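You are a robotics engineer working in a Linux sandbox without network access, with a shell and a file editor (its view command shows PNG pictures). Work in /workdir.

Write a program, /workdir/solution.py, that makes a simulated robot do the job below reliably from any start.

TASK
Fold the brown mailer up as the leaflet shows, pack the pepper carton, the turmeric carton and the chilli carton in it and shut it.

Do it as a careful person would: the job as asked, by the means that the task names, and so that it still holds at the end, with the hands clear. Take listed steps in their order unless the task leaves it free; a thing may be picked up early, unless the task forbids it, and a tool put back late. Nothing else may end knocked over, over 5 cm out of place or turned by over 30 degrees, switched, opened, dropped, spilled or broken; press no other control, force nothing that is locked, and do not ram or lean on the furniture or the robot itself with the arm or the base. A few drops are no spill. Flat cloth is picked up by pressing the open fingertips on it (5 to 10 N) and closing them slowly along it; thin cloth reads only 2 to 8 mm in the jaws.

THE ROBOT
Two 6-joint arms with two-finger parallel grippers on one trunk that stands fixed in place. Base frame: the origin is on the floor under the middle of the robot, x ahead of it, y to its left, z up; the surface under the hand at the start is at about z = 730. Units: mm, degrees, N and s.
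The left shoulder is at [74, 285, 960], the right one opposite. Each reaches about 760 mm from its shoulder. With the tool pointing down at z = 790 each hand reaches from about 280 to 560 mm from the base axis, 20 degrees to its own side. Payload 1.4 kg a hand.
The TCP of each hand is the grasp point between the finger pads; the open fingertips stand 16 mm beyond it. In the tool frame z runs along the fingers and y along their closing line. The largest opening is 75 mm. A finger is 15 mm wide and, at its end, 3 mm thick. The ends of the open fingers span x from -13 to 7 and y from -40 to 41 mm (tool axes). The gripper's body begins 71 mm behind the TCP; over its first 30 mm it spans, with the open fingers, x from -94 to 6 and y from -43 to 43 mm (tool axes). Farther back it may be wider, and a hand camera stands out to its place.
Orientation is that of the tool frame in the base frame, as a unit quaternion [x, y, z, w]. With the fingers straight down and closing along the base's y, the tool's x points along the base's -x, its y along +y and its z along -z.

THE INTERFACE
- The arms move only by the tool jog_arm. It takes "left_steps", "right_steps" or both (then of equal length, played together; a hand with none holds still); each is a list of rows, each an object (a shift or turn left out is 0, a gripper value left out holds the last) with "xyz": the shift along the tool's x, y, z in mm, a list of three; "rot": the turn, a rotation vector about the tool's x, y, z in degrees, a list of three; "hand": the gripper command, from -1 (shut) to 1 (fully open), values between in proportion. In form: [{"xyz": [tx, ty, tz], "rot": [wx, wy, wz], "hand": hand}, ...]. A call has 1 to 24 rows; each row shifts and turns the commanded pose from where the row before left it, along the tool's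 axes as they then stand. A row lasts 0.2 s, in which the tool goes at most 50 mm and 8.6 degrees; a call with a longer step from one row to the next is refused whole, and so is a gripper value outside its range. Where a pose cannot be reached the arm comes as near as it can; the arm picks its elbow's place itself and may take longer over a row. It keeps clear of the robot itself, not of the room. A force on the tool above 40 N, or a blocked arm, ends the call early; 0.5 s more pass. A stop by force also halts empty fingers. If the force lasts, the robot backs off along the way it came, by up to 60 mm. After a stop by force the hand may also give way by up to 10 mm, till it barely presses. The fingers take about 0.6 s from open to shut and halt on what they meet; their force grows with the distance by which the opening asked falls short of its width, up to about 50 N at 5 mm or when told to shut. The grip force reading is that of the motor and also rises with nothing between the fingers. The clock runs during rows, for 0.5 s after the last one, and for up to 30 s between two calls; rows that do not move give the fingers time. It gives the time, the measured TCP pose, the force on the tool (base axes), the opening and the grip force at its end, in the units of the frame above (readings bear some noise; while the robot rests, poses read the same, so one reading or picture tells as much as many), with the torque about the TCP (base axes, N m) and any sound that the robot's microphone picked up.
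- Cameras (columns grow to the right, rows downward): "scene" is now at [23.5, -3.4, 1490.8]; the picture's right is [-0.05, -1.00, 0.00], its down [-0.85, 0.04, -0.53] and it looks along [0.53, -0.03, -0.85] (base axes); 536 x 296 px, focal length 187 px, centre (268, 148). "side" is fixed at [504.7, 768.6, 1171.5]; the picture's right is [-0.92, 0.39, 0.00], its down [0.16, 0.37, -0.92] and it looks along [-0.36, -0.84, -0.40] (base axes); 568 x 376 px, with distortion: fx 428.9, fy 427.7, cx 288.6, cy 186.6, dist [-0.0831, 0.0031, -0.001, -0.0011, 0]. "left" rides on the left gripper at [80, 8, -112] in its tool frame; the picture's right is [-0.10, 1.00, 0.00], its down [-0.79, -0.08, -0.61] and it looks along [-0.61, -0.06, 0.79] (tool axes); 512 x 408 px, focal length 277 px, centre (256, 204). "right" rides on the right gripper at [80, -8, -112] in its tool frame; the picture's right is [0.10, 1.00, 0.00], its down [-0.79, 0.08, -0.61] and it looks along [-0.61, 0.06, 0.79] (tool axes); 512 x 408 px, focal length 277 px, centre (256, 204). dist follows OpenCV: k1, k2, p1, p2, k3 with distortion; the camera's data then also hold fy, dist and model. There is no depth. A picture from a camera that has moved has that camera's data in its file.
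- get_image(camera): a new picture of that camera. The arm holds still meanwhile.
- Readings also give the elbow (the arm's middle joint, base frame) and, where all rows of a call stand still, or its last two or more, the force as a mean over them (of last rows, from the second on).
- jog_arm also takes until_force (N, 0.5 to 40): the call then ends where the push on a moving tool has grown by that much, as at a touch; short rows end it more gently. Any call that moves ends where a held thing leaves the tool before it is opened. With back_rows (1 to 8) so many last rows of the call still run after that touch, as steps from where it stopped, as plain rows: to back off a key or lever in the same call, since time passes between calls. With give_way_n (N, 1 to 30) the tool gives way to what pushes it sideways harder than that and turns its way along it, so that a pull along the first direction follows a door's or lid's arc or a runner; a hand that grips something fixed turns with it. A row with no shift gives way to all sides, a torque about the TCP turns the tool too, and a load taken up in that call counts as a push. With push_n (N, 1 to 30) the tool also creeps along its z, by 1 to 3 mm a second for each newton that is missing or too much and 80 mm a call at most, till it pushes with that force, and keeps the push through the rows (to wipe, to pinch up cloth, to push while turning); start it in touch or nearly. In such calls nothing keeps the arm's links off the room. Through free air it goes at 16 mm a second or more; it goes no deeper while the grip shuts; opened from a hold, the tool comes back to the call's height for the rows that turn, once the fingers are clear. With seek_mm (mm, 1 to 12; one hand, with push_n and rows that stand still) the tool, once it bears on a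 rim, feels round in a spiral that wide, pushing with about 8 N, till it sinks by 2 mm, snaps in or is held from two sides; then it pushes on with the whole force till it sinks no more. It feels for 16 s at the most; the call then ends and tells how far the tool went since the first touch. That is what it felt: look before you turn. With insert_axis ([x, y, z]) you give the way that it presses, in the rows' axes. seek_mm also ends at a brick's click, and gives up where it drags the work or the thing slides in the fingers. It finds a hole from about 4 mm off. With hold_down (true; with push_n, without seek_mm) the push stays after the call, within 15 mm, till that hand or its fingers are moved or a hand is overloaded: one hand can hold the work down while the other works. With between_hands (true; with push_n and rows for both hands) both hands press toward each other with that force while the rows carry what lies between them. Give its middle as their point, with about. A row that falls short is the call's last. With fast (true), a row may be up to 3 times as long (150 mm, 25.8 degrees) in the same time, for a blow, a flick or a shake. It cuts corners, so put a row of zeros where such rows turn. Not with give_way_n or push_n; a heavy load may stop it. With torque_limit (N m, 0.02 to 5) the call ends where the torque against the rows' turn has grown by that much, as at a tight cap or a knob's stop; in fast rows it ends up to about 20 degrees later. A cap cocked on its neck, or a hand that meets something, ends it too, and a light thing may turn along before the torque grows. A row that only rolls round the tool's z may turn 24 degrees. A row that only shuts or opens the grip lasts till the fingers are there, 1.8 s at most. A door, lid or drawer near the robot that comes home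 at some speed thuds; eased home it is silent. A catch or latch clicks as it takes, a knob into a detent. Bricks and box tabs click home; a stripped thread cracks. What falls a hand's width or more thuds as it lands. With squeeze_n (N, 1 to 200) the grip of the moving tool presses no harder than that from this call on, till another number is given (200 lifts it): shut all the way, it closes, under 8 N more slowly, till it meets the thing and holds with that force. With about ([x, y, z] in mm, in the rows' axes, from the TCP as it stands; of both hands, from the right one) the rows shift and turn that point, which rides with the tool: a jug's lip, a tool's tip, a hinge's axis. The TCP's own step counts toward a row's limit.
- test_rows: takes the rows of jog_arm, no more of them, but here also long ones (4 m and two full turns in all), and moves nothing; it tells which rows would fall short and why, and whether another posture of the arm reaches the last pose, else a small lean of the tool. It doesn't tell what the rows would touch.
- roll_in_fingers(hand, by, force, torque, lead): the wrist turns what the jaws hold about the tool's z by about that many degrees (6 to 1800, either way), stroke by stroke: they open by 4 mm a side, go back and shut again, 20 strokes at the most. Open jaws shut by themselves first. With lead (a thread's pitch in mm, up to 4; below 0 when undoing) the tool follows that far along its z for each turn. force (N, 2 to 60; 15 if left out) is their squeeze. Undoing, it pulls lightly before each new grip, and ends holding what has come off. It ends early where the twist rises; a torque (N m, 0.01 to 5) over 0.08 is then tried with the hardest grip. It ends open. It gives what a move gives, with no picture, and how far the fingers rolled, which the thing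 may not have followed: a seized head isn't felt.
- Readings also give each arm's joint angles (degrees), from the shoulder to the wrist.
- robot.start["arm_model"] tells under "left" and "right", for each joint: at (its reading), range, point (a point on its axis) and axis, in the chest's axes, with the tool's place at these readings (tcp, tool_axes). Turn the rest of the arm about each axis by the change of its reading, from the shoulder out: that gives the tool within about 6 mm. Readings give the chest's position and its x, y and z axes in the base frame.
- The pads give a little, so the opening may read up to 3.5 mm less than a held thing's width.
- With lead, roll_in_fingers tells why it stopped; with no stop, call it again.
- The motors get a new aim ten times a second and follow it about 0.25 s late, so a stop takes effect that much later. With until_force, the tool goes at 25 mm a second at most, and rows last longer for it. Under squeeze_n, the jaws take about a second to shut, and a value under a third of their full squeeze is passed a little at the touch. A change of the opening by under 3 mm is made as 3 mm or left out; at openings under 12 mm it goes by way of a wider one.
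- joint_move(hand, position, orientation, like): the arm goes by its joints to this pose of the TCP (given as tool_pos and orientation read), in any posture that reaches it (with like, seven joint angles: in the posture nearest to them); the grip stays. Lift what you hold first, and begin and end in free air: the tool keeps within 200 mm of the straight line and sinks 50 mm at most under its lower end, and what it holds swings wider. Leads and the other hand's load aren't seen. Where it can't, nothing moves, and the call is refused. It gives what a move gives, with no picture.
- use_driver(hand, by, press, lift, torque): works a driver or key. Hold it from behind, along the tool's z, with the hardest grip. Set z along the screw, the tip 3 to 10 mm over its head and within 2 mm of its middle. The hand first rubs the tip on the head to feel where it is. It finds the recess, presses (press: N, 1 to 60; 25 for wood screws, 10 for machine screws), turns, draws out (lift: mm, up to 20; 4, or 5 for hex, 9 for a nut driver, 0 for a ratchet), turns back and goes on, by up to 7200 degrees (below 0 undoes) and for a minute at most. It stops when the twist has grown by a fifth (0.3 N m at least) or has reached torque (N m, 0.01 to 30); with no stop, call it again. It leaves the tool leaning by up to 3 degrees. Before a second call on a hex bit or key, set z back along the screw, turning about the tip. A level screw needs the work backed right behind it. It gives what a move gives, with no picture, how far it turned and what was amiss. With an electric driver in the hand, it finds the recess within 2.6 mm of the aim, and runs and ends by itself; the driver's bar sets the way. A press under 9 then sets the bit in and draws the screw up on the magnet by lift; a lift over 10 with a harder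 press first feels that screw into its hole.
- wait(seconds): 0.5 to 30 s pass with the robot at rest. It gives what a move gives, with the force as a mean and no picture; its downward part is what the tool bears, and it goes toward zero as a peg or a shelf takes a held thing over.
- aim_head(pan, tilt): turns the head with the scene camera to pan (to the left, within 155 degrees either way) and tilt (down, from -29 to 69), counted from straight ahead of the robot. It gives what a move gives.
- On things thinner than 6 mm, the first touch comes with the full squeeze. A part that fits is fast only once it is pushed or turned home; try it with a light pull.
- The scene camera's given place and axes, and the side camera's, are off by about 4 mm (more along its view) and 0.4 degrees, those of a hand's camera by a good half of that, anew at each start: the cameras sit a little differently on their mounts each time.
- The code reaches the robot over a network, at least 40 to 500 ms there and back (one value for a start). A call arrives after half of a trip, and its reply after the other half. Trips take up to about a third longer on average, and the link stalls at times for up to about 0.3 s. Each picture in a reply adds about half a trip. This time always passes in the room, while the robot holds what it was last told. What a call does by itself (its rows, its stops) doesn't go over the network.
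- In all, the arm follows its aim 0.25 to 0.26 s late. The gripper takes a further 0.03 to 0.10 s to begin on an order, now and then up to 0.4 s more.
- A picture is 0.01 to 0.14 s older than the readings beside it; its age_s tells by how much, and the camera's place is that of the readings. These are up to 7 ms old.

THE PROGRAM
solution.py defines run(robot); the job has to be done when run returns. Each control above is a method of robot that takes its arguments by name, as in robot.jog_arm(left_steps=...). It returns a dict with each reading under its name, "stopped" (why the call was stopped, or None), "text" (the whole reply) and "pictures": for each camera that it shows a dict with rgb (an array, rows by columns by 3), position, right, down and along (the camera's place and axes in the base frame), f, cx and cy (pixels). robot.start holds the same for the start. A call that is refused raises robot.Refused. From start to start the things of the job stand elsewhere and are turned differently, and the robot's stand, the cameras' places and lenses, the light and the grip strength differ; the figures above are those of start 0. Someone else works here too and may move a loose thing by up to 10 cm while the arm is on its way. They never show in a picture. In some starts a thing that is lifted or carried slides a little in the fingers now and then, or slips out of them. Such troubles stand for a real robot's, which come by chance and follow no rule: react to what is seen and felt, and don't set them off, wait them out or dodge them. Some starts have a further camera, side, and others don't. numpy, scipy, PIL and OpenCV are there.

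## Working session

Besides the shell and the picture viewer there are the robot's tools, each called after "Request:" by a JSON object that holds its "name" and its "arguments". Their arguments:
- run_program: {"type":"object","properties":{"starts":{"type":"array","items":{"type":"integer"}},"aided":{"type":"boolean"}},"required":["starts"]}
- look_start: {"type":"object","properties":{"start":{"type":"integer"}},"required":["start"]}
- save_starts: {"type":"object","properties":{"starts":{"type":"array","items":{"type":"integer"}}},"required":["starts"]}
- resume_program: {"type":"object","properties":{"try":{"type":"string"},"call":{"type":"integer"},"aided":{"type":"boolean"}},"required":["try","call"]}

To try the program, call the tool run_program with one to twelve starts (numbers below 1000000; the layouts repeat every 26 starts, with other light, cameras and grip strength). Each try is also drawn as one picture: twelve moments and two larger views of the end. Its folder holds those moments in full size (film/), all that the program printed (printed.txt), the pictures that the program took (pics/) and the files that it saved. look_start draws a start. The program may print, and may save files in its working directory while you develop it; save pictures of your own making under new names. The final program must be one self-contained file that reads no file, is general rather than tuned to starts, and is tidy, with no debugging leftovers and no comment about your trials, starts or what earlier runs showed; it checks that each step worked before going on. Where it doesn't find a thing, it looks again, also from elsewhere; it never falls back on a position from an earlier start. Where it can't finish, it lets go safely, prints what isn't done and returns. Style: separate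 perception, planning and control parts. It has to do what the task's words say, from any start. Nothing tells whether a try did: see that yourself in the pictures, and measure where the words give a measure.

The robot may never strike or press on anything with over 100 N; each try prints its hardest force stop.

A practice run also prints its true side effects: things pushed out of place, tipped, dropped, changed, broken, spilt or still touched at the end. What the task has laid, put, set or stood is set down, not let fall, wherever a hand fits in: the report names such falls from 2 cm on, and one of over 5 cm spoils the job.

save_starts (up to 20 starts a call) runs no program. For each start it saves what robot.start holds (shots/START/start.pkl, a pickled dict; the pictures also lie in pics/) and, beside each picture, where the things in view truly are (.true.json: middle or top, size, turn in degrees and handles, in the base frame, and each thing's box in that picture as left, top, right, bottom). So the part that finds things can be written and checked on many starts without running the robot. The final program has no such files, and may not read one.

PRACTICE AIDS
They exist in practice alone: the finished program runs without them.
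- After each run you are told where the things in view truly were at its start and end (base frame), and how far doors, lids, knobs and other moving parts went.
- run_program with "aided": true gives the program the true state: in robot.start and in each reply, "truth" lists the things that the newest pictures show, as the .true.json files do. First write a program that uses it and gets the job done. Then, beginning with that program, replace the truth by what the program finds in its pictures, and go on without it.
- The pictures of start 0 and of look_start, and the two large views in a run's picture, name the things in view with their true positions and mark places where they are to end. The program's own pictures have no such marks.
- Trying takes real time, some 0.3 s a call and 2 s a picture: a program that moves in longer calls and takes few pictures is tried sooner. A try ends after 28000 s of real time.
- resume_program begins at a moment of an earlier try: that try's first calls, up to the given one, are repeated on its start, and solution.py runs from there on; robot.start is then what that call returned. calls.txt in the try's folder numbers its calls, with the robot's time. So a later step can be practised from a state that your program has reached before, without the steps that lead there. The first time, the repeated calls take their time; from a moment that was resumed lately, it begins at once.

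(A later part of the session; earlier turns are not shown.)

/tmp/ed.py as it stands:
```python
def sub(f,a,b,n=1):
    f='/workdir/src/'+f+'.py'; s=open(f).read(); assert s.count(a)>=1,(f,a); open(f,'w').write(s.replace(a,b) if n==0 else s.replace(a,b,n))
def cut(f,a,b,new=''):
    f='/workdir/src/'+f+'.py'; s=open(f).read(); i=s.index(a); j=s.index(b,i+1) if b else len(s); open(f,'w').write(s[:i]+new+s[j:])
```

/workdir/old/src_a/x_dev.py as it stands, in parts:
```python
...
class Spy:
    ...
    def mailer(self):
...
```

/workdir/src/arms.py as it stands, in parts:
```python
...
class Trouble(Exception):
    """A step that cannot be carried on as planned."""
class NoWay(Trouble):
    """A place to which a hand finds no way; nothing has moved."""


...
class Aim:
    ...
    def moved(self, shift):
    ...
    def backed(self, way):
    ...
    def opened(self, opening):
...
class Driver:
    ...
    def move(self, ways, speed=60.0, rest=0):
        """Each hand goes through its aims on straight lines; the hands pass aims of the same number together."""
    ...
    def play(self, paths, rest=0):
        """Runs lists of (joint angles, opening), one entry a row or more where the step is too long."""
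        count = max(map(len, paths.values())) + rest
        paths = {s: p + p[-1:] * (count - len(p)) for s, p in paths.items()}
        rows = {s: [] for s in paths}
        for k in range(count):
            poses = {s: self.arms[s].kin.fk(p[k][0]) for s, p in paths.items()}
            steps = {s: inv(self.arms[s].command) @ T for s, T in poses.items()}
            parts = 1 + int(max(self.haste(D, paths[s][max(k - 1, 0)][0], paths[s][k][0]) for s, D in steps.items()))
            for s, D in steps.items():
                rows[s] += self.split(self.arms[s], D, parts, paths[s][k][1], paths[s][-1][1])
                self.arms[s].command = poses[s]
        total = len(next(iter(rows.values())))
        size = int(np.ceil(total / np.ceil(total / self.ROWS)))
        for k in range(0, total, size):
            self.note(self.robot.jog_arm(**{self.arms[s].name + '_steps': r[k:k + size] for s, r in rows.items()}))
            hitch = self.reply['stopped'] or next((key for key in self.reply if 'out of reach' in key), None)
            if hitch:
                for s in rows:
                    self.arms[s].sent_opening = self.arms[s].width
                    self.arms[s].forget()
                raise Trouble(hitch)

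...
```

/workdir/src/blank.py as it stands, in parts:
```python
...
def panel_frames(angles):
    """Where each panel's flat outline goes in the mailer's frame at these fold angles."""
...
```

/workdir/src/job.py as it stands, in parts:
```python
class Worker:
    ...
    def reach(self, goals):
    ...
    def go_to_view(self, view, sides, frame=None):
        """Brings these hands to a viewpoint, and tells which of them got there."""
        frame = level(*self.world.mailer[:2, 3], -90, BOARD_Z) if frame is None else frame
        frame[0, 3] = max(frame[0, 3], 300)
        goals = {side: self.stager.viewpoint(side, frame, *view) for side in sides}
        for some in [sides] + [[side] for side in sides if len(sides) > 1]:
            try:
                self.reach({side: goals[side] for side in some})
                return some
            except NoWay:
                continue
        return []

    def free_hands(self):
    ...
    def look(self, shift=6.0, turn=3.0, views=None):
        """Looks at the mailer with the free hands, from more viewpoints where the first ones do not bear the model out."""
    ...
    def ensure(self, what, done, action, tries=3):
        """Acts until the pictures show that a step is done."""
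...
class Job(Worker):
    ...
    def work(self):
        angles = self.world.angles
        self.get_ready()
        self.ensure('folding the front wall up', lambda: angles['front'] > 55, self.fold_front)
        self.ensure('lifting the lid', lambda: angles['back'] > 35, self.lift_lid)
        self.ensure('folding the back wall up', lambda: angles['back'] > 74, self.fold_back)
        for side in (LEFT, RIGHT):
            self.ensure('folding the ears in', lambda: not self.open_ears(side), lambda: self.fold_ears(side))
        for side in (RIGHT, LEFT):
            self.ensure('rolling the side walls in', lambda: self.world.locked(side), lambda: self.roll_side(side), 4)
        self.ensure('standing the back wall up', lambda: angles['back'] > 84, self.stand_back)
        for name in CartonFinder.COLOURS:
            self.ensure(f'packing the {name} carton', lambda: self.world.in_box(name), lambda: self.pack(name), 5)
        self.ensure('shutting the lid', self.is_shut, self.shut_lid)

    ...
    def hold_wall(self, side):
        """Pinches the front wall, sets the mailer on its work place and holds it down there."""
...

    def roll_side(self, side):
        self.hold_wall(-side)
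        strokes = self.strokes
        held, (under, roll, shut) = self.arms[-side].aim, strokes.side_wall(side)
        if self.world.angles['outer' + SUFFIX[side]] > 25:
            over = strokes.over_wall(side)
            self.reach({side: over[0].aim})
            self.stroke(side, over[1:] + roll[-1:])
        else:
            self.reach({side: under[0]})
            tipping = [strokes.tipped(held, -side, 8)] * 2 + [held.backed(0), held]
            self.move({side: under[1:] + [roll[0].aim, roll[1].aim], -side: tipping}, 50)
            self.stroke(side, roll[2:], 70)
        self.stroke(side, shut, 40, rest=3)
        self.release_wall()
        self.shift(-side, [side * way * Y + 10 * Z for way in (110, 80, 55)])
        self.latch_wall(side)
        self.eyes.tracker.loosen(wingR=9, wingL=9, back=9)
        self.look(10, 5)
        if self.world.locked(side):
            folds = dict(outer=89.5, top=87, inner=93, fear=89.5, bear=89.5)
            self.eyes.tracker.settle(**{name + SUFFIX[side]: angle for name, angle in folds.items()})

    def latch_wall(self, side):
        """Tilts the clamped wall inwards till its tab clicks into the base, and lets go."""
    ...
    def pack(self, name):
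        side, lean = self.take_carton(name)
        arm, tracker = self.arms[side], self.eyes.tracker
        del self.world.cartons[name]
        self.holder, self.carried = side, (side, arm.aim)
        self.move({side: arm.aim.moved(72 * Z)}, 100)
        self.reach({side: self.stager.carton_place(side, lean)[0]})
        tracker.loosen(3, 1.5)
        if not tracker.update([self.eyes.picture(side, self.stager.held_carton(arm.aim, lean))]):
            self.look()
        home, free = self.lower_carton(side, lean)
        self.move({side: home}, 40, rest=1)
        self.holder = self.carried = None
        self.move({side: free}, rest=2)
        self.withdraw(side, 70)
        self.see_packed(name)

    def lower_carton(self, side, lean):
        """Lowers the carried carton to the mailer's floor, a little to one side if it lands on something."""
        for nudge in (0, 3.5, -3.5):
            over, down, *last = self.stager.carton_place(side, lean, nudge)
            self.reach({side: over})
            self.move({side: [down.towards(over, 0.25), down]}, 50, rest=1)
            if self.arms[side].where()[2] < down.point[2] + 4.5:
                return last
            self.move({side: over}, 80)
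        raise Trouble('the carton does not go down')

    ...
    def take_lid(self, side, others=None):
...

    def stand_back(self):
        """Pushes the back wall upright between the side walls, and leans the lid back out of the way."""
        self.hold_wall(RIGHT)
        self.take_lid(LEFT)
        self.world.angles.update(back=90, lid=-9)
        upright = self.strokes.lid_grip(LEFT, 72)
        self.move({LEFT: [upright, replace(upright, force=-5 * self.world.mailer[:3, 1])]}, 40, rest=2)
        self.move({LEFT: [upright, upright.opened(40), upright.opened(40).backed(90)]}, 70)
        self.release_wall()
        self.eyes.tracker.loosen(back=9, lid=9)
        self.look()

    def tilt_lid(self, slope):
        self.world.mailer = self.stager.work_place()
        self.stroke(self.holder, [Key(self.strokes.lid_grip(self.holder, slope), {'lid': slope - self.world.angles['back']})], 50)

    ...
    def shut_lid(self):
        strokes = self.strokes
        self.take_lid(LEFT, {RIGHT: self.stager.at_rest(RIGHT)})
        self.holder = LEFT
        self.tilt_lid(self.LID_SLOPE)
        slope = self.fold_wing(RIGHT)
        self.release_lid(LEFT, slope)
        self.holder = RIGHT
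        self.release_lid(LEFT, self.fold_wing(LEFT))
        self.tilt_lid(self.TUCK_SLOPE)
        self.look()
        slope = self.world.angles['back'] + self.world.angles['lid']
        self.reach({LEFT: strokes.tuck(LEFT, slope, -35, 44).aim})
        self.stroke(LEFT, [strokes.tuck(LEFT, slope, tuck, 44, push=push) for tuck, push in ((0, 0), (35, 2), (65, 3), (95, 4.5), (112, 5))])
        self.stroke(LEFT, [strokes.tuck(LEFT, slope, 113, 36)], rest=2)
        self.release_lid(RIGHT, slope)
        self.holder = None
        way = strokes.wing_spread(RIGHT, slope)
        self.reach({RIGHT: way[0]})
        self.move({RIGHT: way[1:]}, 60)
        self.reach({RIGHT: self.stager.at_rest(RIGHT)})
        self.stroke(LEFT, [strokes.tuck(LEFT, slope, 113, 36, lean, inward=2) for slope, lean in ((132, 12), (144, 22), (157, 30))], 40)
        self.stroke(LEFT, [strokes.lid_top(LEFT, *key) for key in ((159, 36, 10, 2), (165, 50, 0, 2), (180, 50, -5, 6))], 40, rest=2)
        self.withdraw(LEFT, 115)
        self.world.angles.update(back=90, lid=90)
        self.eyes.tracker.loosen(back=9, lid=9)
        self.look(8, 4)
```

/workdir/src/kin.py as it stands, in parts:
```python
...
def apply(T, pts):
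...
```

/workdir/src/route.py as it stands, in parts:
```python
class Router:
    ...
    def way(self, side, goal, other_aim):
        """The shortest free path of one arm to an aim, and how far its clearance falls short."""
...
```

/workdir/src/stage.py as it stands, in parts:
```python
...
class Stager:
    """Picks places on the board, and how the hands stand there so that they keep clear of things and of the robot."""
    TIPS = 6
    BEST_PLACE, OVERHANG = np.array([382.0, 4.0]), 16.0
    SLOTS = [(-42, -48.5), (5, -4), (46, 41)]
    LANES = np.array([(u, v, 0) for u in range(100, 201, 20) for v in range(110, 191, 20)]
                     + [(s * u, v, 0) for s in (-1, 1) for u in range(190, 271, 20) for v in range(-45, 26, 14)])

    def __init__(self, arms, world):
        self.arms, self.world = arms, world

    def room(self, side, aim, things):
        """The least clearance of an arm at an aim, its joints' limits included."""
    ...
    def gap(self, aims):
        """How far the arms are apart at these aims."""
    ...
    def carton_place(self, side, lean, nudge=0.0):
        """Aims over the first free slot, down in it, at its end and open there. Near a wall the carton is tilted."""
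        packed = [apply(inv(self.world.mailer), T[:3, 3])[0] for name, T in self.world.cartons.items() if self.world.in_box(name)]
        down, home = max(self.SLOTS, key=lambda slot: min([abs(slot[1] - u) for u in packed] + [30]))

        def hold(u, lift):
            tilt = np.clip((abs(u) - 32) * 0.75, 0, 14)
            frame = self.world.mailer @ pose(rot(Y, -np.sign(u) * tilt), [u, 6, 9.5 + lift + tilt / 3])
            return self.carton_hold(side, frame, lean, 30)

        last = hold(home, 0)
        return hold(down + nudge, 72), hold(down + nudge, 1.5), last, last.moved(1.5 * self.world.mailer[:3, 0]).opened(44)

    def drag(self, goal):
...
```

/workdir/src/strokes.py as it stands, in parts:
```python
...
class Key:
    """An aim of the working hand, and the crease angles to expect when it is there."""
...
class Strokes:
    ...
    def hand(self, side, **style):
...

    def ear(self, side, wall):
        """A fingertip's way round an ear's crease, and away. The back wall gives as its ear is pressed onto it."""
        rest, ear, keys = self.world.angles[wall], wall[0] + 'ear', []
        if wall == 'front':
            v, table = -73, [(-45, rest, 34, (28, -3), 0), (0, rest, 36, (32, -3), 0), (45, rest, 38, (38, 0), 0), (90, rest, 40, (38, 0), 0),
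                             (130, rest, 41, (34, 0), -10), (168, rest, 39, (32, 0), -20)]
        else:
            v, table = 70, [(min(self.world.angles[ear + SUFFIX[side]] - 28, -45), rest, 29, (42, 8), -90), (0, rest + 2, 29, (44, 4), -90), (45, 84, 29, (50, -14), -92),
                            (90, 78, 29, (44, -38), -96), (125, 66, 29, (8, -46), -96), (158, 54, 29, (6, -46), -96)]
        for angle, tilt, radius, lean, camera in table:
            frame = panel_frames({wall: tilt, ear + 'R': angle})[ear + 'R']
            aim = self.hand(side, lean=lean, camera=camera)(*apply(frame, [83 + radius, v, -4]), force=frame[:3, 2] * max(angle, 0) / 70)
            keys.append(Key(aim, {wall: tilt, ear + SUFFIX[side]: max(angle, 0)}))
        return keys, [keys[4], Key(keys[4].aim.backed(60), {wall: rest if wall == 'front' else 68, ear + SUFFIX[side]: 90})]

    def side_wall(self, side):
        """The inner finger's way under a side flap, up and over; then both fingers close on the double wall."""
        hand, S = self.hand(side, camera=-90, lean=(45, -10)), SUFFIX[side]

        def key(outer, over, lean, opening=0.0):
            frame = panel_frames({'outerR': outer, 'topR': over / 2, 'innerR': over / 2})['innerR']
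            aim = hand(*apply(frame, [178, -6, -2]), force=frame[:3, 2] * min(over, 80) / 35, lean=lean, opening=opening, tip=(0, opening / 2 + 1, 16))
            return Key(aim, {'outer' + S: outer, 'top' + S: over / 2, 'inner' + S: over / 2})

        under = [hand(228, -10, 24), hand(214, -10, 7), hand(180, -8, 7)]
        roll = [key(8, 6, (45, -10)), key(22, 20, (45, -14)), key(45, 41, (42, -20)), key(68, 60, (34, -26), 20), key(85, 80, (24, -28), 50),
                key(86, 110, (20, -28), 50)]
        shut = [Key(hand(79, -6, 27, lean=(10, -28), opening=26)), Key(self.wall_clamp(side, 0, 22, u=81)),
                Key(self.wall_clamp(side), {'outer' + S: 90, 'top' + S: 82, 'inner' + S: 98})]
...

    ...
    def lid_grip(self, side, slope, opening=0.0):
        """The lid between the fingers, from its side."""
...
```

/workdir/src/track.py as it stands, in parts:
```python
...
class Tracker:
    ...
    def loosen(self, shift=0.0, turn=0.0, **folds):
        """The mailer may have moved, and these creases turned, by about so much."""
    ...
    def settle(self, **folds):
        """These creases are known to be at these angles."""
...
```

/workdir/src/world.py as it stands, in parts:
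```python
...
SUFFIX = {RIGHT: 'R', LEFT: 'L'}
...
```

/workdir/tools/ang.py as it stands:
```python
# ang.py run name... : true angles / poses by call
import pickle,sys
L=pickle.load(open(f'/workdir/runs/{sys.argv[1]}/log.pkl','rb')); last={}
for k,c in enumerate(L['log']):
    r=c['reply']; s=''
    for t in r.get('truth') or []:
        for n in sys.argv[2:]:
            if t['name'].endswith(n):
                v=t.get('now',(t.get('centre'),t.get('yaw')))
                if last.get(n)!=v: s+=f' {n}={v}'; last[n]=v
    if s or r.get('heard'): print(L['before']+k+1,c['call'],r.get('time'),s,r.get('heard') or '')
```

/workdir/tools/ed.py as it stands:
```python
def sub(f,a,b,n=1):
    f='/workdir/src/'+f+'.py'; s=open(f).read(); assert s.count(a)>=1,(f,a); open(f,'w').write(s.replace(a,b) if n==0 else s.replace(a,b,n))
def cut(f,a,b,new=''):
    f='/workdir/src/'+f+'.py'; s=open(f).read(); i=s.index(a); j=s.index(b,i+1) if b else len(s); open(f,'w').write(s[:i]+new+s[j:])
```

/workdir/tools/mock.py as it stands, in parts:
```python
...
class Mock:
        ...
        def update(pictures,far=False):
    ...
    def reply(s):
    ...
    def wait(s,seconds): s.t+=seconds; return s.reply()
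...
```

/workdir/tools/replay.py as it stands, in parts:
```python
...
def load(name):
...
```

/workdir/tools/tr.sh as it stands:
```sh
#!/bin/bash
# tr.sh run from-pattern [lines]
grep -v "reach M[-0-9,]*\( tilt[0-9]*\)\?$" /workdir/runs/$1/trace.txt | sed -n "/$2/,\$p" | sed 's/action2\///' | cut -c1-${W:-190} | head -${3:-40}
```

```bash
cd /workdir && for r in 024 025 026 027 028 029 030 031; do echo "== $r: $(head -c 300 runs/${r}_start1/calls.txt | head -2 | tr '\n' ' ')"; grep -o "^#[0-9]* [0-9]*s [a-z0-9]* \|back=[0-9]*\|click" runs/${r}_start1/printed.txt | tr '\n' ' ' | grep -o "#[0-9]* [0-9]*s [a-z0-9]*  back=[0-9]*\|click" | tr '\n' ';'; echo; done; for r in 037_start1 037_start7 038_start1 038_start7 038_start14 039_start1 039_start14; do echo "== $r"; python3 tools/ang.py $r 'back wall' | awk '{printf "%s:%s%s ", $1,$4,$5}' | sed 's/back//g; s/wall=//g' | tail -c 420; echo; done
```

```text
== 024: 1 2.7 s jog_arm 2 6.2 s jog_arm 
#5 44s under  back=1;#8 53s hold  back=3;#9 55s b40  back=22;#11 59s b120  back=124;#13 63s b157  back=149;#15 67s free  back=78;#20 80s backear  back=71;#23 89s frontear  back=74;#30 106s backear  back=50;#36 114s   back=51;#40 124s s45  back=52;#42 127s s85  back=57;#46 131s shut  back=58;
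== 025: 1 2.7 s jog_arm 2 6.2 s jog_arm 
#5 44s under  back=1;#7 52s hold  back=4;#8 55s b40  back=26;#10 58s b110  back=106;#11 60s rest  back=50;#12 63s flap  back=49;#13 66s b120  back=117;#14 68s b157  back=152;#15 68s   back=153;#21 85s wall  back=74;#24 94s backear  back=64;#38 127s backear90  back=84;#39 130s backear  back=54;#41 132s free  back=58;#48 150s under  back=58;#55 161s shut  back=60;
== 026: 1 2.7 s jog_arm 2 6.2 s jog_arm 
#2 150s under  back=58;#4 158s shut  back=60;
== 027: 1 2.7 s jog_arm 2 6.2 s jog_arm 
#2 150s under  back=58;click;#8 162s trouble  back=60;
== 028: 1 2.7 s jog_arm 2 6.2 s jog_arm 
#4 152s under  back=59;#6 159s shut  back=60;#24 196s trouble  back=69;
== 029: 1 2.7 s jog_arm 2 6.2 s jog_arm 
#4 152s under  back=58;#6 159s shut  back=59;click;click;
== 030: 1 2.7 s jog_arm 2 6.2 s jog_arm 
#3 280s lid  back=69;#30 326s down15  back=70;#33 329s shut  back=71;
== 031: 1 2.7 s jog_arm 2 6.2 s jog_arm 
#3 281s wall  back=60;#19 305s w90  back=71;#48 360s t118  back=70;
== 037_start1
6:-0.0 
== 037_start7
6:-0.0 64:0.9 67:4.1 69:103.4 70:47.0 71:46.1 77:129.5 78:152.2 79:158.6 85:93.3 86:88.7 93:73.8 94:75.5 104:76.7 105:76.8 111:77.1 121:73.1 122:72.9 123:72.4 
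== 038_start1
6:-0.0 81:0.4 82:0.1 83:0.9 85:4.7 87:105.0 88:47.8 89:46.9 95:130.5 96:151.9 97:159.7 103:93.9 104:89.2 105:89.1 111:71.7 112:77.3 113:77.4 120:77.8 122:79.0 123:79.1 129:58.2 130:70.3 132:70.4 134:70.5 139:71.2 143:67.9 144:click 145:67.8 162:67.6 163:click 
== 038_start7
6:-0.0 77:1.0 79:3.8 81:104.4 82:47.4 83:45.8 89:131.0 90:152.0 91:159.5 97:93.8 98:89.9 99:89.7 105:68.9 106:73.9 108:74.0 110:74.1 114:75.4 116:77.2 117:77.4 123:59.1 124:70.2 126:70.6 128:70.7 133:71.2 137:67.3 138:67.4 139:67.3 156:67.2 157:67.1 158:66.9 171:66.8 177:click 243:66.9 260:69.0 261:68.9 266:68.7 280:68.6 288:68.5 289:68.4 294:68.3 296:68.2 
== 038_start14
6:-0.0 13:-0.1 14:-0.0 18:-0.1 23:-0.0 71:0.1 75:0.0 81:0.2 82:0.1 83:1.0 86:4.3 88:108.7 89:48.2 90:47.3 96:129.9 97:152.4 98:158.4 104:92.5 105:87.7 112:69.8 113:75.5 121:76.7 123:78.1 130:57.6 131:69.2 133:69.4 135:69.5 140:70.1 144:65.8 145:click 156:65.9 163:65.8 164:click 211:65.9 266:65.8 325:65.9 326:66.0 328:66.1 333:66.2 358:68.4 359:68.2 362:68.1 367:68.0 372:67.9 376:67.8 397:63.6 406:59.1 411:59.2 
== 039_start1
6:-0.0 74:0.3 75:0.0 81:0.1 82:1.0 84:5.0 85:4.9 86:105.5 87:48.4 88:47.8 94:129.6 95:152.0 96:158.8 102:93.4 103:88.4 111:79.0 112:84.5 114:84.4 121:68.1 122:76.3 128:76.4 129:78.4 130:78.5 137:57.9 138:69.7 139:69.8 140:69.9 147:70.5 151:67.2 152:click 172:click 197:67.1 247:67.2 272:69.2 273:69.1 274:69.0 289:68.1 291:68.0 
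== 039_start14
6:-0.0 13:-0.1 14:-0.0 86:0.9 88:4.6 90:110.4 91:49.1 92:47.8 98:129.6 99:152.3 100:158.7 106:92.6 107:88.9 108:88.7 115:66.7 116:76.0 126:77.7 134:59.3 135:69.2 136:69.3 137:69.5 139:69.6 144:70.3 148:66.4 150:click 170:click 
```

```bash
cd /workdir && W=200 tools/tr.sh 039_start6 'lifting the lid' 12; grep -n "out of reach" -B3 runs/039_start6/trace.txt | head -8 | cut -c1-200; python3 - <<'E'
import pickle
for run in ('039_start6','039_start14'):
    L=pickle.load(open(f'/workdir/runs/{run}/log.pkl','rb'))
    for k,c in enumerate(L['log']):
        r=c['reply']
        key=[x for x in r if 'out of reach' in x]
        if key:
            print(run,k+1,key,r[key[0]],len(c['args'].get('right_steps',[])),r['right_joint angles'],r['right_tool_pos'],'before',L['log'][k-1]['reply'].get('right_joint angles'))
print(L['start']['arm_model']['right'])
E
W=260 tools/tr.sh 039_start14 'packing the pepper' 50
```

```text
#85 137s == lifting the lid
#87 145s lift_lid/pinch_wall M408,47,-87 front=89 |l [ 40 -46  37] F[ 1 -3  1] w1
#88 146s lift_lid/pinch_wall M404,43,-90 |l [ 37 -50  37] F[-1  2  1] w1
#89 150s TROUBLE right hand out of reach, approached as far as the arm can
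#90 152s withdraw/shift M404,43,-90 front=74 |l [ 54 -47  83] F[ 0  1 -1] w45
#91 154s clear_hands/shift M404,43,-90 |r [152   9 197] F[-0  0 -2] w75
#92 156s clear_hands/shift M404,43,-90 |l [ 87 -46 197] F[-0  0 -2] w45
#95 158s look24 rl 0.83 0.9s dM[-5.  -4.3  0.4] front=74:+1 fearR=-3:+4
#98 161s look25 rl 0.77 0.3s dM[-4.5 -4.2  0.2]
#98 161s == lifting the lid
#100 168s lift_lid/pinch_wall M403,40,-90 front=89 |l [ 40 -46  37] F[ 1 -3  1] w1
#101 169s lift_lid/pinch_wall M402,41,-90 |l [ 40 -48  37] F[-2  2  0] w1
88-#87 145s lift_lid/pinch_wall M408,47,-87 front=89 |l [ 40 -46  37] F[ 1 -3  1] w1
89-#88 146s lift_lid/pinch_wall M404,43,-90 |l [ 37 -50  37] F[-1  2  1] w1
90-#89 150s go_to_view/reach M404,43,-90
91:#89 150s TROUBLE right hand out of reach, approached as far as the arm can
--
101-#100 168s lift_lid/pinch_wall M403,40,-90 front=89 |l [ 40 -46  37] F[ 1 -3  1] w1
102-#101 169s lift_lid/pinch_wall M402,41,-90 |l [ 40 -48  37] F[-2  2  0] w1
103-#102 172s go_to_view/reach M402,41,-90
039_start6 89 ['right hand out of reach, approached as far as the arm can'] row 8 (row 8: the arm would meet the other arm; short by 5.0 mm and 3.0 degrees) 8 [39.9, 22.5, 0.0, 101.4, 37.1, 95.2, -43.5] [399.5, -75.1, 882.5] before [21.0, 11.0, 0.0, 114.0, 33.8, 76.4, -3.1]
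039_start6 102 ['right hand out of reach, approached as far as the arm can'] row 8 (row 8: the arm would meet the other arm; short by 6.0 mm and 3.0 degrees) 8 [39.8, 22.9, 0.0, 100.7, 37.6, 95.4, -44.0] [401.7, -75.3, 883.2] before [20.3, 10.5, 0.0, 114.7, 34.1, 76.5, -4.0]
039_start6 115 ['right hand out of reach, approached as far as the arm can'] row 12 (row 12: the arm would meet the other arm; short by 4.0 mm and 2.0 degrees) 12 [40.2, 22.6, 0.0, 100.5, 38.2, 95.6, -45.2] [400.5, -74.3, 886.6] before [20.3, 9.2, 0.0, 116.3, 33.6, 76.4, -4.3]
039_start14 251 ['right hand out of reach, approached as far as the arm can'] row 1 (row 1: the arm would meet the other arm; short by 13.0 mm and 1.0 degrees) 1 [48.2, 26.4, 0.0, 106.0, 30.7, 120.6, 37.0] [367.1, -49.0, 844.6] before None
{'at': [1.48, 17.16, 0.0, 90.81, 71.84, 89.65, 1.18], 'range': [[-148.0, 173.0], [-88.0, 118.0], [0.0, 0.0], [2.0, 175.0], [-88.0, 88.0], [2.0, 178.0], [-118.0, 118.0]], 'point': [[60.0, -300.0, -40.9], [80.0, -299.5, 0.0], [80.0, -299.5, 0.0], [157.8, -297.4, 252.3], [409.3, -290.9, 233.8], [449.1, -289.9, 159.9], [409.7, -290.7, 124.5]], 'axis': [[0.0, 0.0, 1.0], [-0.0258, 0.9997, 0.0], [0.0, 0.0, 0.0], [-0.0258, 0.9997, 0.0], [-0.0258, 0.9997, 0.0], [-0.9997, -0.0258, -0.0034], [0.0032, 0.0061, -1.0]], 'slides': [False, False, False, False, False, False, False], 'tcp': [366.1, -290.2, -6.7], 'tool_axes': [[-1.0, -0.0052, -0.0033], [-0.0052, 1.0, 0.0061], [0.0032, 0.0061, -1.0]]}
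#175 344s == packing the pepper carton
#178 354s cartons pepper ~1 at[230. 196.] d[-2.5 -5.5 -2. ]
#180 358s take_carton/pull_carton M371,-19,-88 |l [ 219 -135   16] F[-1  2 13] w0
#181 361s take_carton/pull_carton M371,-19,-88 |l [215   8  11] F[-0 -2  1] w0
#182 363s take_carton/pull_carton M371,-19,-88 |l [218   2  71] F[-0 -0 -2] w60
#183 363s cartons pepper ~1 at[316. 200.] d[ 0.2 -5.9 -2. ]
#186 367s cartons pepper ~1 at[316. 200.] d[ -1.1 -10.   -0.5]
#188 372s pack/take_carton M371,-19,-88 |l [217 -53   8] F[ 1 -1  1] w38
#189 374s pack M371,-19,-88 |l [217 -54  79] F[ 0  0 -2] w38
#191 376s look35 l 0.86 0.1s dM[ 8.  -2.2 -1. ]
#193 379s pack/lower_carton M371,-19,-88 |l [43  3 16] F[0 0 0] w38
#194 380s pack M371,-19,-88 |l [49  2 14] F[ 2 -1  2] w38
#195 382s pack M371,-19,-88 |l [47  3 15] F[ 3 -2  1] w44
#196 383s withdraw/shift M371,-19,-88 |l [ 34 -36  70] F[ 1  0 -2] w44
#200 388s look36 rl 0.88 0.2s dM[ 8.8 -1.4 -0.8]
#200 388s cartons pepper ~1 at[377.  32.] d[ 3.1 -5.5  0. ] BOX[-50.8   7.8   1.  750. ] turmeric ~2 at[ 706. -233.] d[ -2.9 -14.5  -0.8]
#200 388s == packing the turmeric carton
#203 397s cartons turmeric ~1 at[ 706. -233.] d[  0.7 -16.2  -1.5]
#205 401s take_carton/pull_carton M371,-19,-88 |r [226 334  13] F[ 1 -4 10] w0
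#206 405s take_carton/pull_carton M371,-19,-88 |r [192 140   5] F[-0  3 -1] w0
#207 406s take_carton/pull_carton M371,-19,-88 |r [193 137  68] F[-0  5  0] w60
#208 406s cartons turmeric ~11 at[ 670. -227.] d[ -0.6 -10.7  -0.5]
#210 409s cartons turmeric ~1 at[ 670. -227.] d[  0.8 -13.8  -1.2]
#213 412s cartons turmeric ~1 at[ 670. -227.] d[ -1.8 -13.6  -0.5]
#215 416s pack/take_carton M371,-19,-88 |r [217 291   9] F[ 0 -0  2] w38
#216 418s pack M371,-19,-88 |r [217 291  77] F[ 0 -5 -1] w38
#218 423s look37 r 0.86 0.1s dM[ 6.4 -2.4 -1.1]
#220 427s pack/lower_carton M371,-19,-88 |r [ 3  2 10] F[-1  0  0] w38
#221 428s pack M371,-19,-88 |r [-6  3 10] F[ 3 -2  0] w38
#222 429s pack M371,-13,-89 |r [-5  2  8] F[-1  2 -1] w44
#223 431s withdraw/shift M371,-13,-89 |r [ -4 -34  66] F[ 0  1 -1] w44
#227 434s look38 rl 0.85 0.2s dM[ 8.3 -1.7 -0.6]
#227 434s cartons pepper ~1 at[378.  41.] d[ 2.2 -2.5  2. ] BOX[-53.9   7.9   0.  750. ] turmeric ~1 at[376. -13.] d[  1.9 -10.1  -0.8] BOX[  0.1   5.    2.  750. ]
#227 434s == packing the chilli carton
#230 442s cartons chilli ~1 at[ 659. -365.] d[ -4.5 -13.   -0.5]
#233 447s cartons chilli ~1 at[ 659. -365.] d[ -2.2 -13.   -0.5]
#235 451s take_carton/pull_carton M371,-13,-89 |r [357 283  13] F[-1 -7 15] w0
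#236 454s take_carton/pull_carton M371,-13,-89 |r [296 185  14] F[1 3 8] w0
#237 456s take_carton/pull_carton M371,-13,-89 |r [289 153  68] F[0 4 0] w60
#238 456s cartons chilli ~1 at[ 566. -310.] d[ -3.7 -11.2  -1. ]
#241 461s cartons chilli ~1 at[ 566. -310.] d[ -3.8 -13.8  -1. ]
#243 465s pack/take_carton M371,-13,-89 |r [305 189   9] F[-0 -1  1] w38
#244 467s pack M371,-13,-89 |r [306 189  76] F[-1 -1 -2] w38
#246 470s look39 r 0.44 REJECTED 0.1s
#250 478s look40 ll 0.87 0.3s dM[ 8.7 -1.8 -1. ]
#251 480s TROUBLE right hand out of reach, approached as far as the arm can
#253 486s recover/clear_hands M370,3,-87 |r [331 180  12] F[-1  0  0] w38
#254 488s withdraw/shift M370,3,-87 |l [ 31 -14  82] F[ 1  1 -4] w75
#255 490s withdraw/shift M370,3,-87 |r [352 167  50] F[ 1  3 -2] w44
#256 492s clear_hands/shift M370,3,-87 |r [395 165 203] F[1 3 2] w44
```

```bash
cd /workdir && cat > tools/box.py <<'E'
# box.py run first last : cartons in the mailer's frame by call
import pickle,sys,numpy as np
L=pickle.load(open(f'/workdir/runs/{sys.argv[1]}/log.pkl','rb')); T={}; last=''
for k,c in enumerate(L['log']):
    r=c['reply']; n=L['before']+k+1
    for t in r.get('truth') or []: T[t['name']]=t
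    if 'brown mailer' not in T or not int(sys.argv[2])<=n<=int(sys.argv[3]) or c['call']!='jog_arm': continue
    m=T['brown mailer']; a=np.radians(m['yaw']); R=np.array([[np.cos(a),np.sin(a)],[-np.sin(a),np.cos(a)]])
    s=f"M{m['centre']} {m['yaw']}"
    for name in ('pepper','turmeric','chilli'):
        t=T.get(name+' carton')
        if t:
            p=R@(np.array(t['centre'][:2])-m['centre'][:2])
            if abs(p).max()<80: s+=f" {name[:3]}({p[0]:.0f},{p[1]:.0f},{t['centre'][2]-741:.0f}) y{(t['yaw']-m['yaw']+90)%180-90:.0f} t{t['tilt']}"
    for h in ('left','right'):
        if h+'_steps' in c['args']: s+=f" |{h[0]} {r[h+'_tool_pos']} w{r[h+'_gripper_width']} {[round(x['hand'],2) for x in c['args'][h+'_steps'] if 'hand' in x]} n{len(c['args'][h+'_steps'])}"
    if s!=last: print(n,s); last=s
E
python3 tools/box.py 039_start7 171 175;python3 tools/box.py 039_start7 188 192; python3 tools/box.py 039_start7 205 209; python3 tools/box.py 039_start14 219 223;  python3 tools/box.py 039_start1 210 232
```

```text
171 M[375.0, -22.0, 741.0] -87.0 pep(-43,7,85) y-1 t8 |l [372.1, 26.9, 835.3] w37.0 [] n1
172 M[375.0, -22.0, 741.0] -87.0 pep(-43,7,15) y-1 t8 |l [370.9, 27.1, 765.5] w37.0 [] n9
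173 M[375.0, -22.0, 741.0] -87.0 pep(-48,8,15) y-1 t12 |l [371.1, 30.7, 765.5] w37.0 [] n2
174 M[375.0, -22.0, 741.0] -87.0 pep(-49,9,9) y0 t0 |l [371.4, 29.2, 765.6] w44.2 [0.17] n3
175 M[375.0, -22.0, 741.0] -87.0 pep(-49,9,9) y0 t0 |l [335.2, 17.3, 821.4] w44.0 [] n4
188 M[375.0, -22.0, 741.0] -87.0 pep(-49,9,9) y0 t0 tur(4,5,81) y0 t0 |r [366.9, -20.0, 841.6] w36.2 [] n1
189 M[375.0, -22.0, 741.0] -87.0 pep(-49,9,9) y0 t0 tur(4,5,13) y0 t0 |r [366.4, -18.8, 772.3] w36.2 [] n9
190 M[375.0, -22.0, 741.0] -87.0 pep(-49,9,9) y0 t0 tur(-5,5,11) y0 t0 |r [366.6, -8.9, 770.6] w36.2 [] n3
191 M[375.0, -18.0, 741.0] -88.0 pep(-50,8,9) y0 t0 tur(-4,5,9) y1 t0 |r [366.6, -10.9, 769.9] w44.2 [0.17] n3
192 M[375.0, -18.0, 741.0] -88.0 pep(-50,8,9) y0 t0 tur(-2,5,9) y1 t0 |r [329.1, -12.4, 828.2] w44.2 [] n4
205 M[375.0, -18.0, 741.0] -88.0 pep(-50,8,9) y0 t0 tur(-2,5,9) y1 t0 chi(45,3,85) y0 t11 |r [369.7, -55.6, 843.4] w37.0 [] n1
206 M[375.0, -18.0, 741.0] -88.0 pep(-50,8,9) y0 t0 tur(-2,5,9) y1 t0 chi(45,3,15) y0 t11 |r [368.7, -53.7, 773.3] w37.0 [] n9
207 M[375.0, -18.0, 741.0] -88.0 pep(-50,8,9) y0 t0 tur(-2,5,9) y1 t0 chi(44,3,13) y0 t9 |r [368.7, -53.6, 770.4] w37.0 [] n2
208 M[375.0, -13.0, 741.0] -89.0 pep(-50,8,9) y0 t0 tur(-5,6,9) y0 t0 chi(47,4,9) y0 t0 |r [368.4, -53.3, 769.4] w44.0 [0.17] n3
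209 M[375.0, -13.0, 741.0] -89.0 pep(-50,8,9) y0 t0 tur(-5,6,9) y0 t0 chi(47,4,9) y0 t0 |r [331.6, -46.4, 827.3] w44.0 [] n4
219 M[371.0, -19.0, 741.0] -88.0 pep(-51,8,9) y1 t0 tur(4,3,81) y0 t1 |r [365.6, -18.7, 839.6] w38.1 [] n1
220 M[371.0, -19.0, 741.0] -88.0 pep(-51,8,9) y1 t0 tur(2,5,11) y0 t1 |r [366.0, -16.5, 769.3] w38.1 [] n9
221 M[371.0, -19.0, 741.0] -88.0 pep(-51,8,9) y1 t0 tur(-6,5,11) y0 t1 |r [366.4, -7.5, 768.6] w38.1 [] n3
222 M[371.0, -13.0, 741.0] -89.0 pep(-54,8,9) y0 t0 tur(-1,5,9) y1 t0 |r [365.6, -9.2, 767.3] w44.1 [0.17] n3
223 M[371.0, -13.0, 741.0] -89.0 pep(-54,8,9) y0 t0 tur(0,5,9) y2 t0 |r [329.6, -11.4, 825.7] w44.1 [] n4
211 M[382.0, 17.0, 741.0] -85.0 pep(-51,6,9) y0 t0 tur(9,7,80) y0 t0 |r [376.5, 20.3, 845.2] w37.7 [] n1
212 M[382.0, 17.0, 741.0] -85.0 pep(-51,6,9) y0 t0 tur(7,8,11) y0 t0 |r [376.3, 23.9, 775.8] w37.7 [] n9
213 M[382.0, 17.0, 741.0] -85.0 pep(-51,6,9) y0 t0 tur(-2,9,10) y0 t0 |r [376.3, 33.9, 774.6] w37.7 [] n3
214 M[382.0, 19.0, 741.0] -85.0 pep(-51,6,9) y0 t0 tur(-2,9,9) y0 t0 |r [377.2, 33.0, 774.6] w43.9 [0.17] n3
215 M[382.0, 19.0, 741.0] -85.0 pep(-51,6,9) y0 t0 tur(-0,8,9) y3 t0 |r [340.0, 27.3, 832.9] w43.9 [] n4
216 M[382.0, 19.0, 741.0] -85.0 pep(-51,6,9) y0 t0 tur(-0,8,9) y3 t0 |r [322.0, -72.4, 932.7] w74.8 [0.34, 0.5, 0.67, 0.83, 1.0] n5
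217 M[382.0, 19.0, 741.0] -85.0 pep(-51,6,9) y0 t0 tur(-0,8,9) y3 t0 |l [316.7, 108.9, 929.9] w74.6 [] n4
220 M[382.0, 19.0, 741.0] -85.0 pep(-51,6,9) y0 t0 tur(-0,8,9) y3 t0 |l [350.1, 216.0, 887.2] w74.6 [] n4
221 M[382.0, 19.0, 741.0] -85.0 pep(-51,6,9) y0 t0 tur(-0,8,9) y3 t0 |r [665.9, -146.5, 812.5] w65.8 [0.92, 0.84, 0.76] n17
223 M[382.0, 19.0, 741.0] -85.0 pep(-51,6,9) y0 t0 tur(-0,8,9) y3 t0 |r [665.3, -148.5, 793.0] w65.8 [] n1
224 M[382.0, 19.0, 741.0] -85.0 pep(-51,6,9) y0 t0 tur(-0,8,9) y3 t0 |r [668.2, -149.7, 769.0] w38.1 [-0.2] n6
225 M[382.0, 19.0, 741.0] -85.0 pep(-51,6,9) y0 t0 tur(-0,8,9) y3 t0 |r [667.8, -150.2, 835.4] w38.1 [] n4
226 M[382.0, 19.0, 741.0] -85.0 pep(-51,6,9) y0 t0 tur(-0,8,9) y3 t0 chi(48,7,84) y2 t10 |r [380.1, -15.7, 848.6] w38.1 [] n18
228 M[382.0, 19.0, 741.0] -85.0 pep(-51,6,9) y0 t0 tur(-0,8,9) y3 t0 chi(48,7,83) y1 t10 |r [378.6, -14.7, 847.9] w38.1 [] n1
229 M[382.0, 19.0, 741.0] -85.0 pep(-51,6,9) y0 t0 tur(-0,8,9) y3 t0 chi(49,5,13) y1 t11 |r [376.1, -13.2, 778.2] w38.1 [] n9
230 M[382.0, 20.0, 741.0] -85.0 pep(-51,7,9) y0 t0 tur(-0,8,9) y3 t0 chi(49,6,12) y1 t9 |r [377.8, -13.9, 777.1] w38.1 [] n2
231 M[382.0, 22.0, 741.0] -85.0 pep(-52,8,9) y-1 t0 tur(-3,8,9) y3 t0 chi(49,6,9) y1 t0 |r [377.5, -11.3, 777.0] w44.0 [0.17] n3
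232 M[382.0, 22.0, 741.0] -85.0 pep(-52,8,9) y-1 t0 tur(-3,8,9) y3 t0 chi(49,6,9) y1 t0 |r [334.7, -5.7, 830.5] w44.0 [] n4
```

```bash
cd /workdir/tools && python3 - <<'E'
from ed import *
cut('strokes',"    def ear(self, side, wall):","    def side_wall",'''    def ear(self, side, wall):
        """A fingertip's way round an ear's crease, and away. The back wall gives, the less the lower its ear is pressed."""
        rest, ear, keys = self.world.angles[wall], wall[0] + 'ear', []
        if wall == 'front':
            table = [(-45, rest, (34, -73), (28, -3), 0), (0, rest, (36, -73), (32, -3), 0), (45, rest, (38, -73), (38, 0), 0),
                     (90, rest, (40, -73), (38, 0), 0), (130, rest, (41, -73), (34, 0), -10), (168, rest, (39, -73), (32, 0), -20)]
        else:
            start = min(self.world.angles[ear + SUFFIX[side]] - 28, -45)
            table = [(start, rest, (29, 70), (42, 8), -90), (0, rest + 2, (29, 69), (44, 4), -90), (45, 87, (30, 65), (50, -14), -92),
                     (90, 84, (32, 61), (44, -38), -96), (125, 79, (34, 58), (8, -46), -96), (166, 74, (34, 58), (6, -46), -96)]
        for angle, tilt, (radius, v), lean, camera in table:
            frame = panel_frames({wall: tilt, ear + 'R': angle})[ear + 'R']
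            aim = self.hand(side, lean=lean, camera=camera)(*apply(frame, [83 + radius, v, -4]), force=frame[:3, 2] * max(angle, 0) / 70)
            keys.append(Key(aim, {wall: tilt, ear + SUFFIX[side]: max(angle, 0)}))
        return keys, [keys[4], Key(keys[4].aim.backed(60), {wall: rest if wall == 'front' else 80, ear + SUFFIX[side]: 90})]

''')
sub('job',"""        self.ensure('standing the back wall up', lambda: angles['back'] > 84, self.stand_back)
""","")
cut('job',"    def stand_back(self):","    def tilt_lid","")
sub('job',"""    def roll_side(self, side):
        self.hold_wall(-side)
        strokes = self.strokes
""",'''    def stand_back(self, side):
        """Takes the lid, pushes the back wall upright with it and leans it back out of the way."""
        self.hold_wall(-side)
        self.take_lid(side)
        self.world.angles.update(back=90, lid=-9)
        upright = self.strokes.lid_grip(side, 72)
        self.move({side: [upright, replace(upright, force=self.world.mailer[:3, :3] @ [0, -3, -3])]}, 40)
        self.driver.wait(4)
        self.move({side: [upright, upright.opened(40), upright.opened(40).backed(90)]}, 70)
        self.world.angles.update({'back': 86, 'wing' + SUFFIX[side]: 0})
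        self.eyes.tracker.loosen(back=9, lid=9, wingR=9, wingL=9)
        self.look(3, 2)

    def roll_side(self, side):
        """The back wall has to be upright first, or the top of the side wall shuts its ear out."""
        strokes, angles = self.strokes, self.world.angles
        self.ensure('standing the back wall up', lambda: angles['back'] > 82 and angles['lid'] < 4, lambda: self.stand_back(side))
        self.hold_wall(-side)
''')
sub('job',"""        if self.world.angles['outer' + SUFFIX[side]] > 25:""","""        if angles['outer' + SUFFIX[side]] > 25:""")
sub('job',"""            self.eyes.tracker.settle(**{name + SUFFIX[side]: angle for name, angle in folds.items()})
""","""            self.eyes.tracker.settle(**{name + SUFFIX[side]: angle for name, angle in folds.items()})
            self.eyes.tracker.settle(**{wall: 89.5 for wall in ('front', 'back') if angles[wall] > 78})
""")
sub('job',"""        home, free = self.lower_carton(side, lean)
        self.move({side: home}, 40, rest=1)
        self.holder = self.carried = None
        self.move({side: free}, rest=2)
""","""        home = self.lower_carton(side, lean)
        self.move({side: home}, 40, rest=1)
        self.holder = self.carried = None
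        aside = self.world.mailer[:3, 0] / 3
        self.move({side: [home.moved(max(width - 40, 0) * aside).opened(width) for width in (34, 34, 37, 37, 40, 40, 43)]}, rest=2)
""")
sub('job',"""            over, down, *last = self.stager""","""            over, down, home = self.stager""")
sub('job',"""                return last
""","""                return home
""")
sub('stage',"""        last = hold(home, 0)
        return hold(down + nudge, 72), hold(down + nudge, 1.5), last, last.moved(1.5 * self.world.mailer[:3, 0]).opened(44)
""","""        return hold(down + nudge, 72), hold(down + nudge, 1.5), hold(home, 0)
""")
sub('stage',"Aims over the first free slot, down in it, at its end and open there.","Aims over the first free slot, down in it and at its end.")
sub('stage',"SLOTS = [(-42, -48.5), (5, -4), (46, 41)]","SLOTS = [(-42, -48.5), (5, -3), (47, 43)]")
sub('job',"""        self.world.angles.update(back=90, lid=90)
        self.eyes.tracker.loosen(back=9, lid=9)
""","""        self.world.angles['lid'] = 90
        self.eyes.tracker.loosen(lid=9)
""")
sub('job',"""            try:
                self.reach({side: goals[side] for side in some})
                return some
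            except NoWay:
                continue
""","""            if self.stager.gap({side: goals[side] if side in some else arm.aim for side, arm in self.arms.items()}) > 20:
                with suppress(NoWay):
                    self.reach({side: goals[side] for side in some})
                    return some
""")
sub('arms',"                raise Trouble(hitch)","                raise (Trouble if self.reply['stopped'] else NoWay)(hitch)")
sub('arms','''"""A place to which a hand finds no way; nothing has moved."""''','''"""A place to which a hand finds no way."""''')
E
cd /workdir && tools/mk.sh dev && ALL=1 START=7 python3 tools/mock.py 2>&1 | sed -n '/folding the ears/,/shutting the lid/p' | sed 's/[rl]\[front:f2:-[45][^]]*\]//' | grep -v '[a-z.0-9] *$' | cut -c1-160
```

```text
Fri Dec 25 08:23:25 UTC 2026
 207s work/fold_ears.1   l[bearL:f1:-2] 
 208s work/fold_ears.2   l[bearL:f0:1] 
 208s work/fold_ears.3   l[bearL:f0:2] 
 210s work/fold_ears.4   l[bearL:f0:-1] 
 210s work/fold_ears.5   l[bearL:f0:3] 
 211s work/fold_ears.0   l[bearL:f0:-1] 
 219s work/fold_ears.1   l[fearL:f0:-0] 
 219s work/fold_ears.2   l[fearL:f0:-0] 
 220s work/fold_ears.3   l[fearL:f0:-2] 
 220s work/fold_ears.4   l[fearL:f0:-1] 
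 221s work/fold_ears.5   l[front:f2:-3 fearL:f0:-1] 
 222s work/fold_ears.0   l[fearL:f0:-1] 
 237s hold_wall/pinch_wall  l[front:f0:5] 
 238s hold_wall/pinch_wall  l[front:f0:5] 
 250s work/fold_ears.1  r[bearR:f1:-2]  
 251s work/fold_ears.2  r[bearR:f0:1]  
 252s work/fold_ears.3  r[bearR:f0:1]  
 253s work/fold_ears.4  r[bearR:f0:-1]  
 253s work/fold_ears.5  r[bearR:f0:2]  
 255s work/fold_ears.0  r[bearR:f0:-1]  
 262s work/fold_ears.1  r[fearR:f0:-0]  
 262s work/fold_ears.2  r[fearR:f0:-0]  
 263s work/fold_ears.3  r[fearR:f0:-2]  
 264s work/fold_ears.4  r[fearR:f0:-1]  
 264s work/fold_ears.5  r[front:f2:-3 fearR:f0:-1]  
 265s work/fold_ears.0  r[fearR:f0:-1]  
 278s stand_back/take_lid  r[lid:f0:-0 wingR:f4:-5]  
 279s roll_side/stand_back  r[lid:f1:-1 wingR:f4:-6]  
 302s work/roll_side.0  r[innerR:f0:1]  
 303s work/roll_side.1  r[innerR:f0:4]  
 304s work/roll_side.2  r[innerR:f0:2]  
 304s work/roll_side.3  r[innerR:f0:-0]  
 306s work/roll_side.0  r[outerR:f0:5 innerR:f1:1]  
 307s work/roll_side.1  r[outerR:f1:3 topR:f1:3 innerR:f1:1]  
 307s work/roll_side.2  r[fearR:f0:-0 outerR:f1:-3 topR:f1:-3 innerR:f2:-2]  
 309s withdraw/shift  r[fearR:f0:-0 outerR:f1:-3 topR:f1:-3 innerR:f2:-2] 
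 311s roll_side/shift  r[fearR:f0:-0 outerR:f1:-3 topR:f1:-3 innerR:f2:-2] 
 313s roll_side/latch_wall  r[fearR:f1:-2 outerR:f2:-4 topR:f2:-4 innerR:f1:-2] 
 326s hold_wall/pinch_wall  r[front:f1:-0] 
 327s hold_wall/pinch_wall  r[front:f1:-0] 
 342s work/roll_side.0   l[innerL:f0:0] 
 343s work/roll_side.1   l[innerL:f0:-0] 
 343s work/roll_side.2   l[innerL:f0:2] 
 344s work/roll_side.3   l[innerL:f0:4] 
 346s work/roll_side.0   l[innerL:f1:0] 
 346s work/roll_side.1   l[outerL:f2:3 topL:f2:3 innerL:f1:1] 
 347s work/roll_side.2   l[fearL:f0:-0 bearL:f0:4 outerL:f1:-2 topL:f1:-3 innerL:f1:-3] 
 349s withdraw/shift  l[fearL:f0:-0 bearL:f0:4 outerL:f1:-2 topL:f1:-3 innerL:f1:-3] 
 351s roll_side/shift  l[fearL:f0:-0 bearL:f0:4 outerL:f1:-2 topL:f1:-3 innerL:f1:-3] 
 352s roll_side/latch_wall  l[fearL:f1:-2 outerL:f2:-4 topL:f2:-4 innerL:f2:-3] 
 369s take_carton/pull_carton  l[pepper:f0:-0] 
 381s pack/take_carton  l[pepper:f0:1] 
 391s pack/lower_carton  l[lid:body:0] 
 393s work/pack       l[lid:body:0] 
 395s work/pack       l[lid:body:0] 
 412s pack/take_carton  r[turmeric:f0:1] 
 428s work/pack       r[pepper:f0:1] 
 445s pack/take_carton  r[chilli:f0:1] 
 457s work/pack       r[turmeric:f1:5] 
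 460s work/pack       r[topR:f3:5 innerR:f3:5 turmeric:f0:0] 
```

```bash
cd /workdir && cat > /tmp/e1.py <<'E'
def EXPERIMENT(job):
    ensure = job.ensure
    job.ensure = lambda what, done, action, tries=3: ensure(what, done, action, 1 if 'shutting' in what else min(tries, 2) if 'packing' in what or 'standing' in what else tries)
    try:
        job.work()
    finally:
        for c in ('scene', 'left', 'right'):
            job.robot.get_image(camera=c)
        print(job.spy.angles())
E
EXP=/tmp/e1.py tools/mk.sh dev
```

```text
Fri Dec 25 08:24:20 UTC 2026
```

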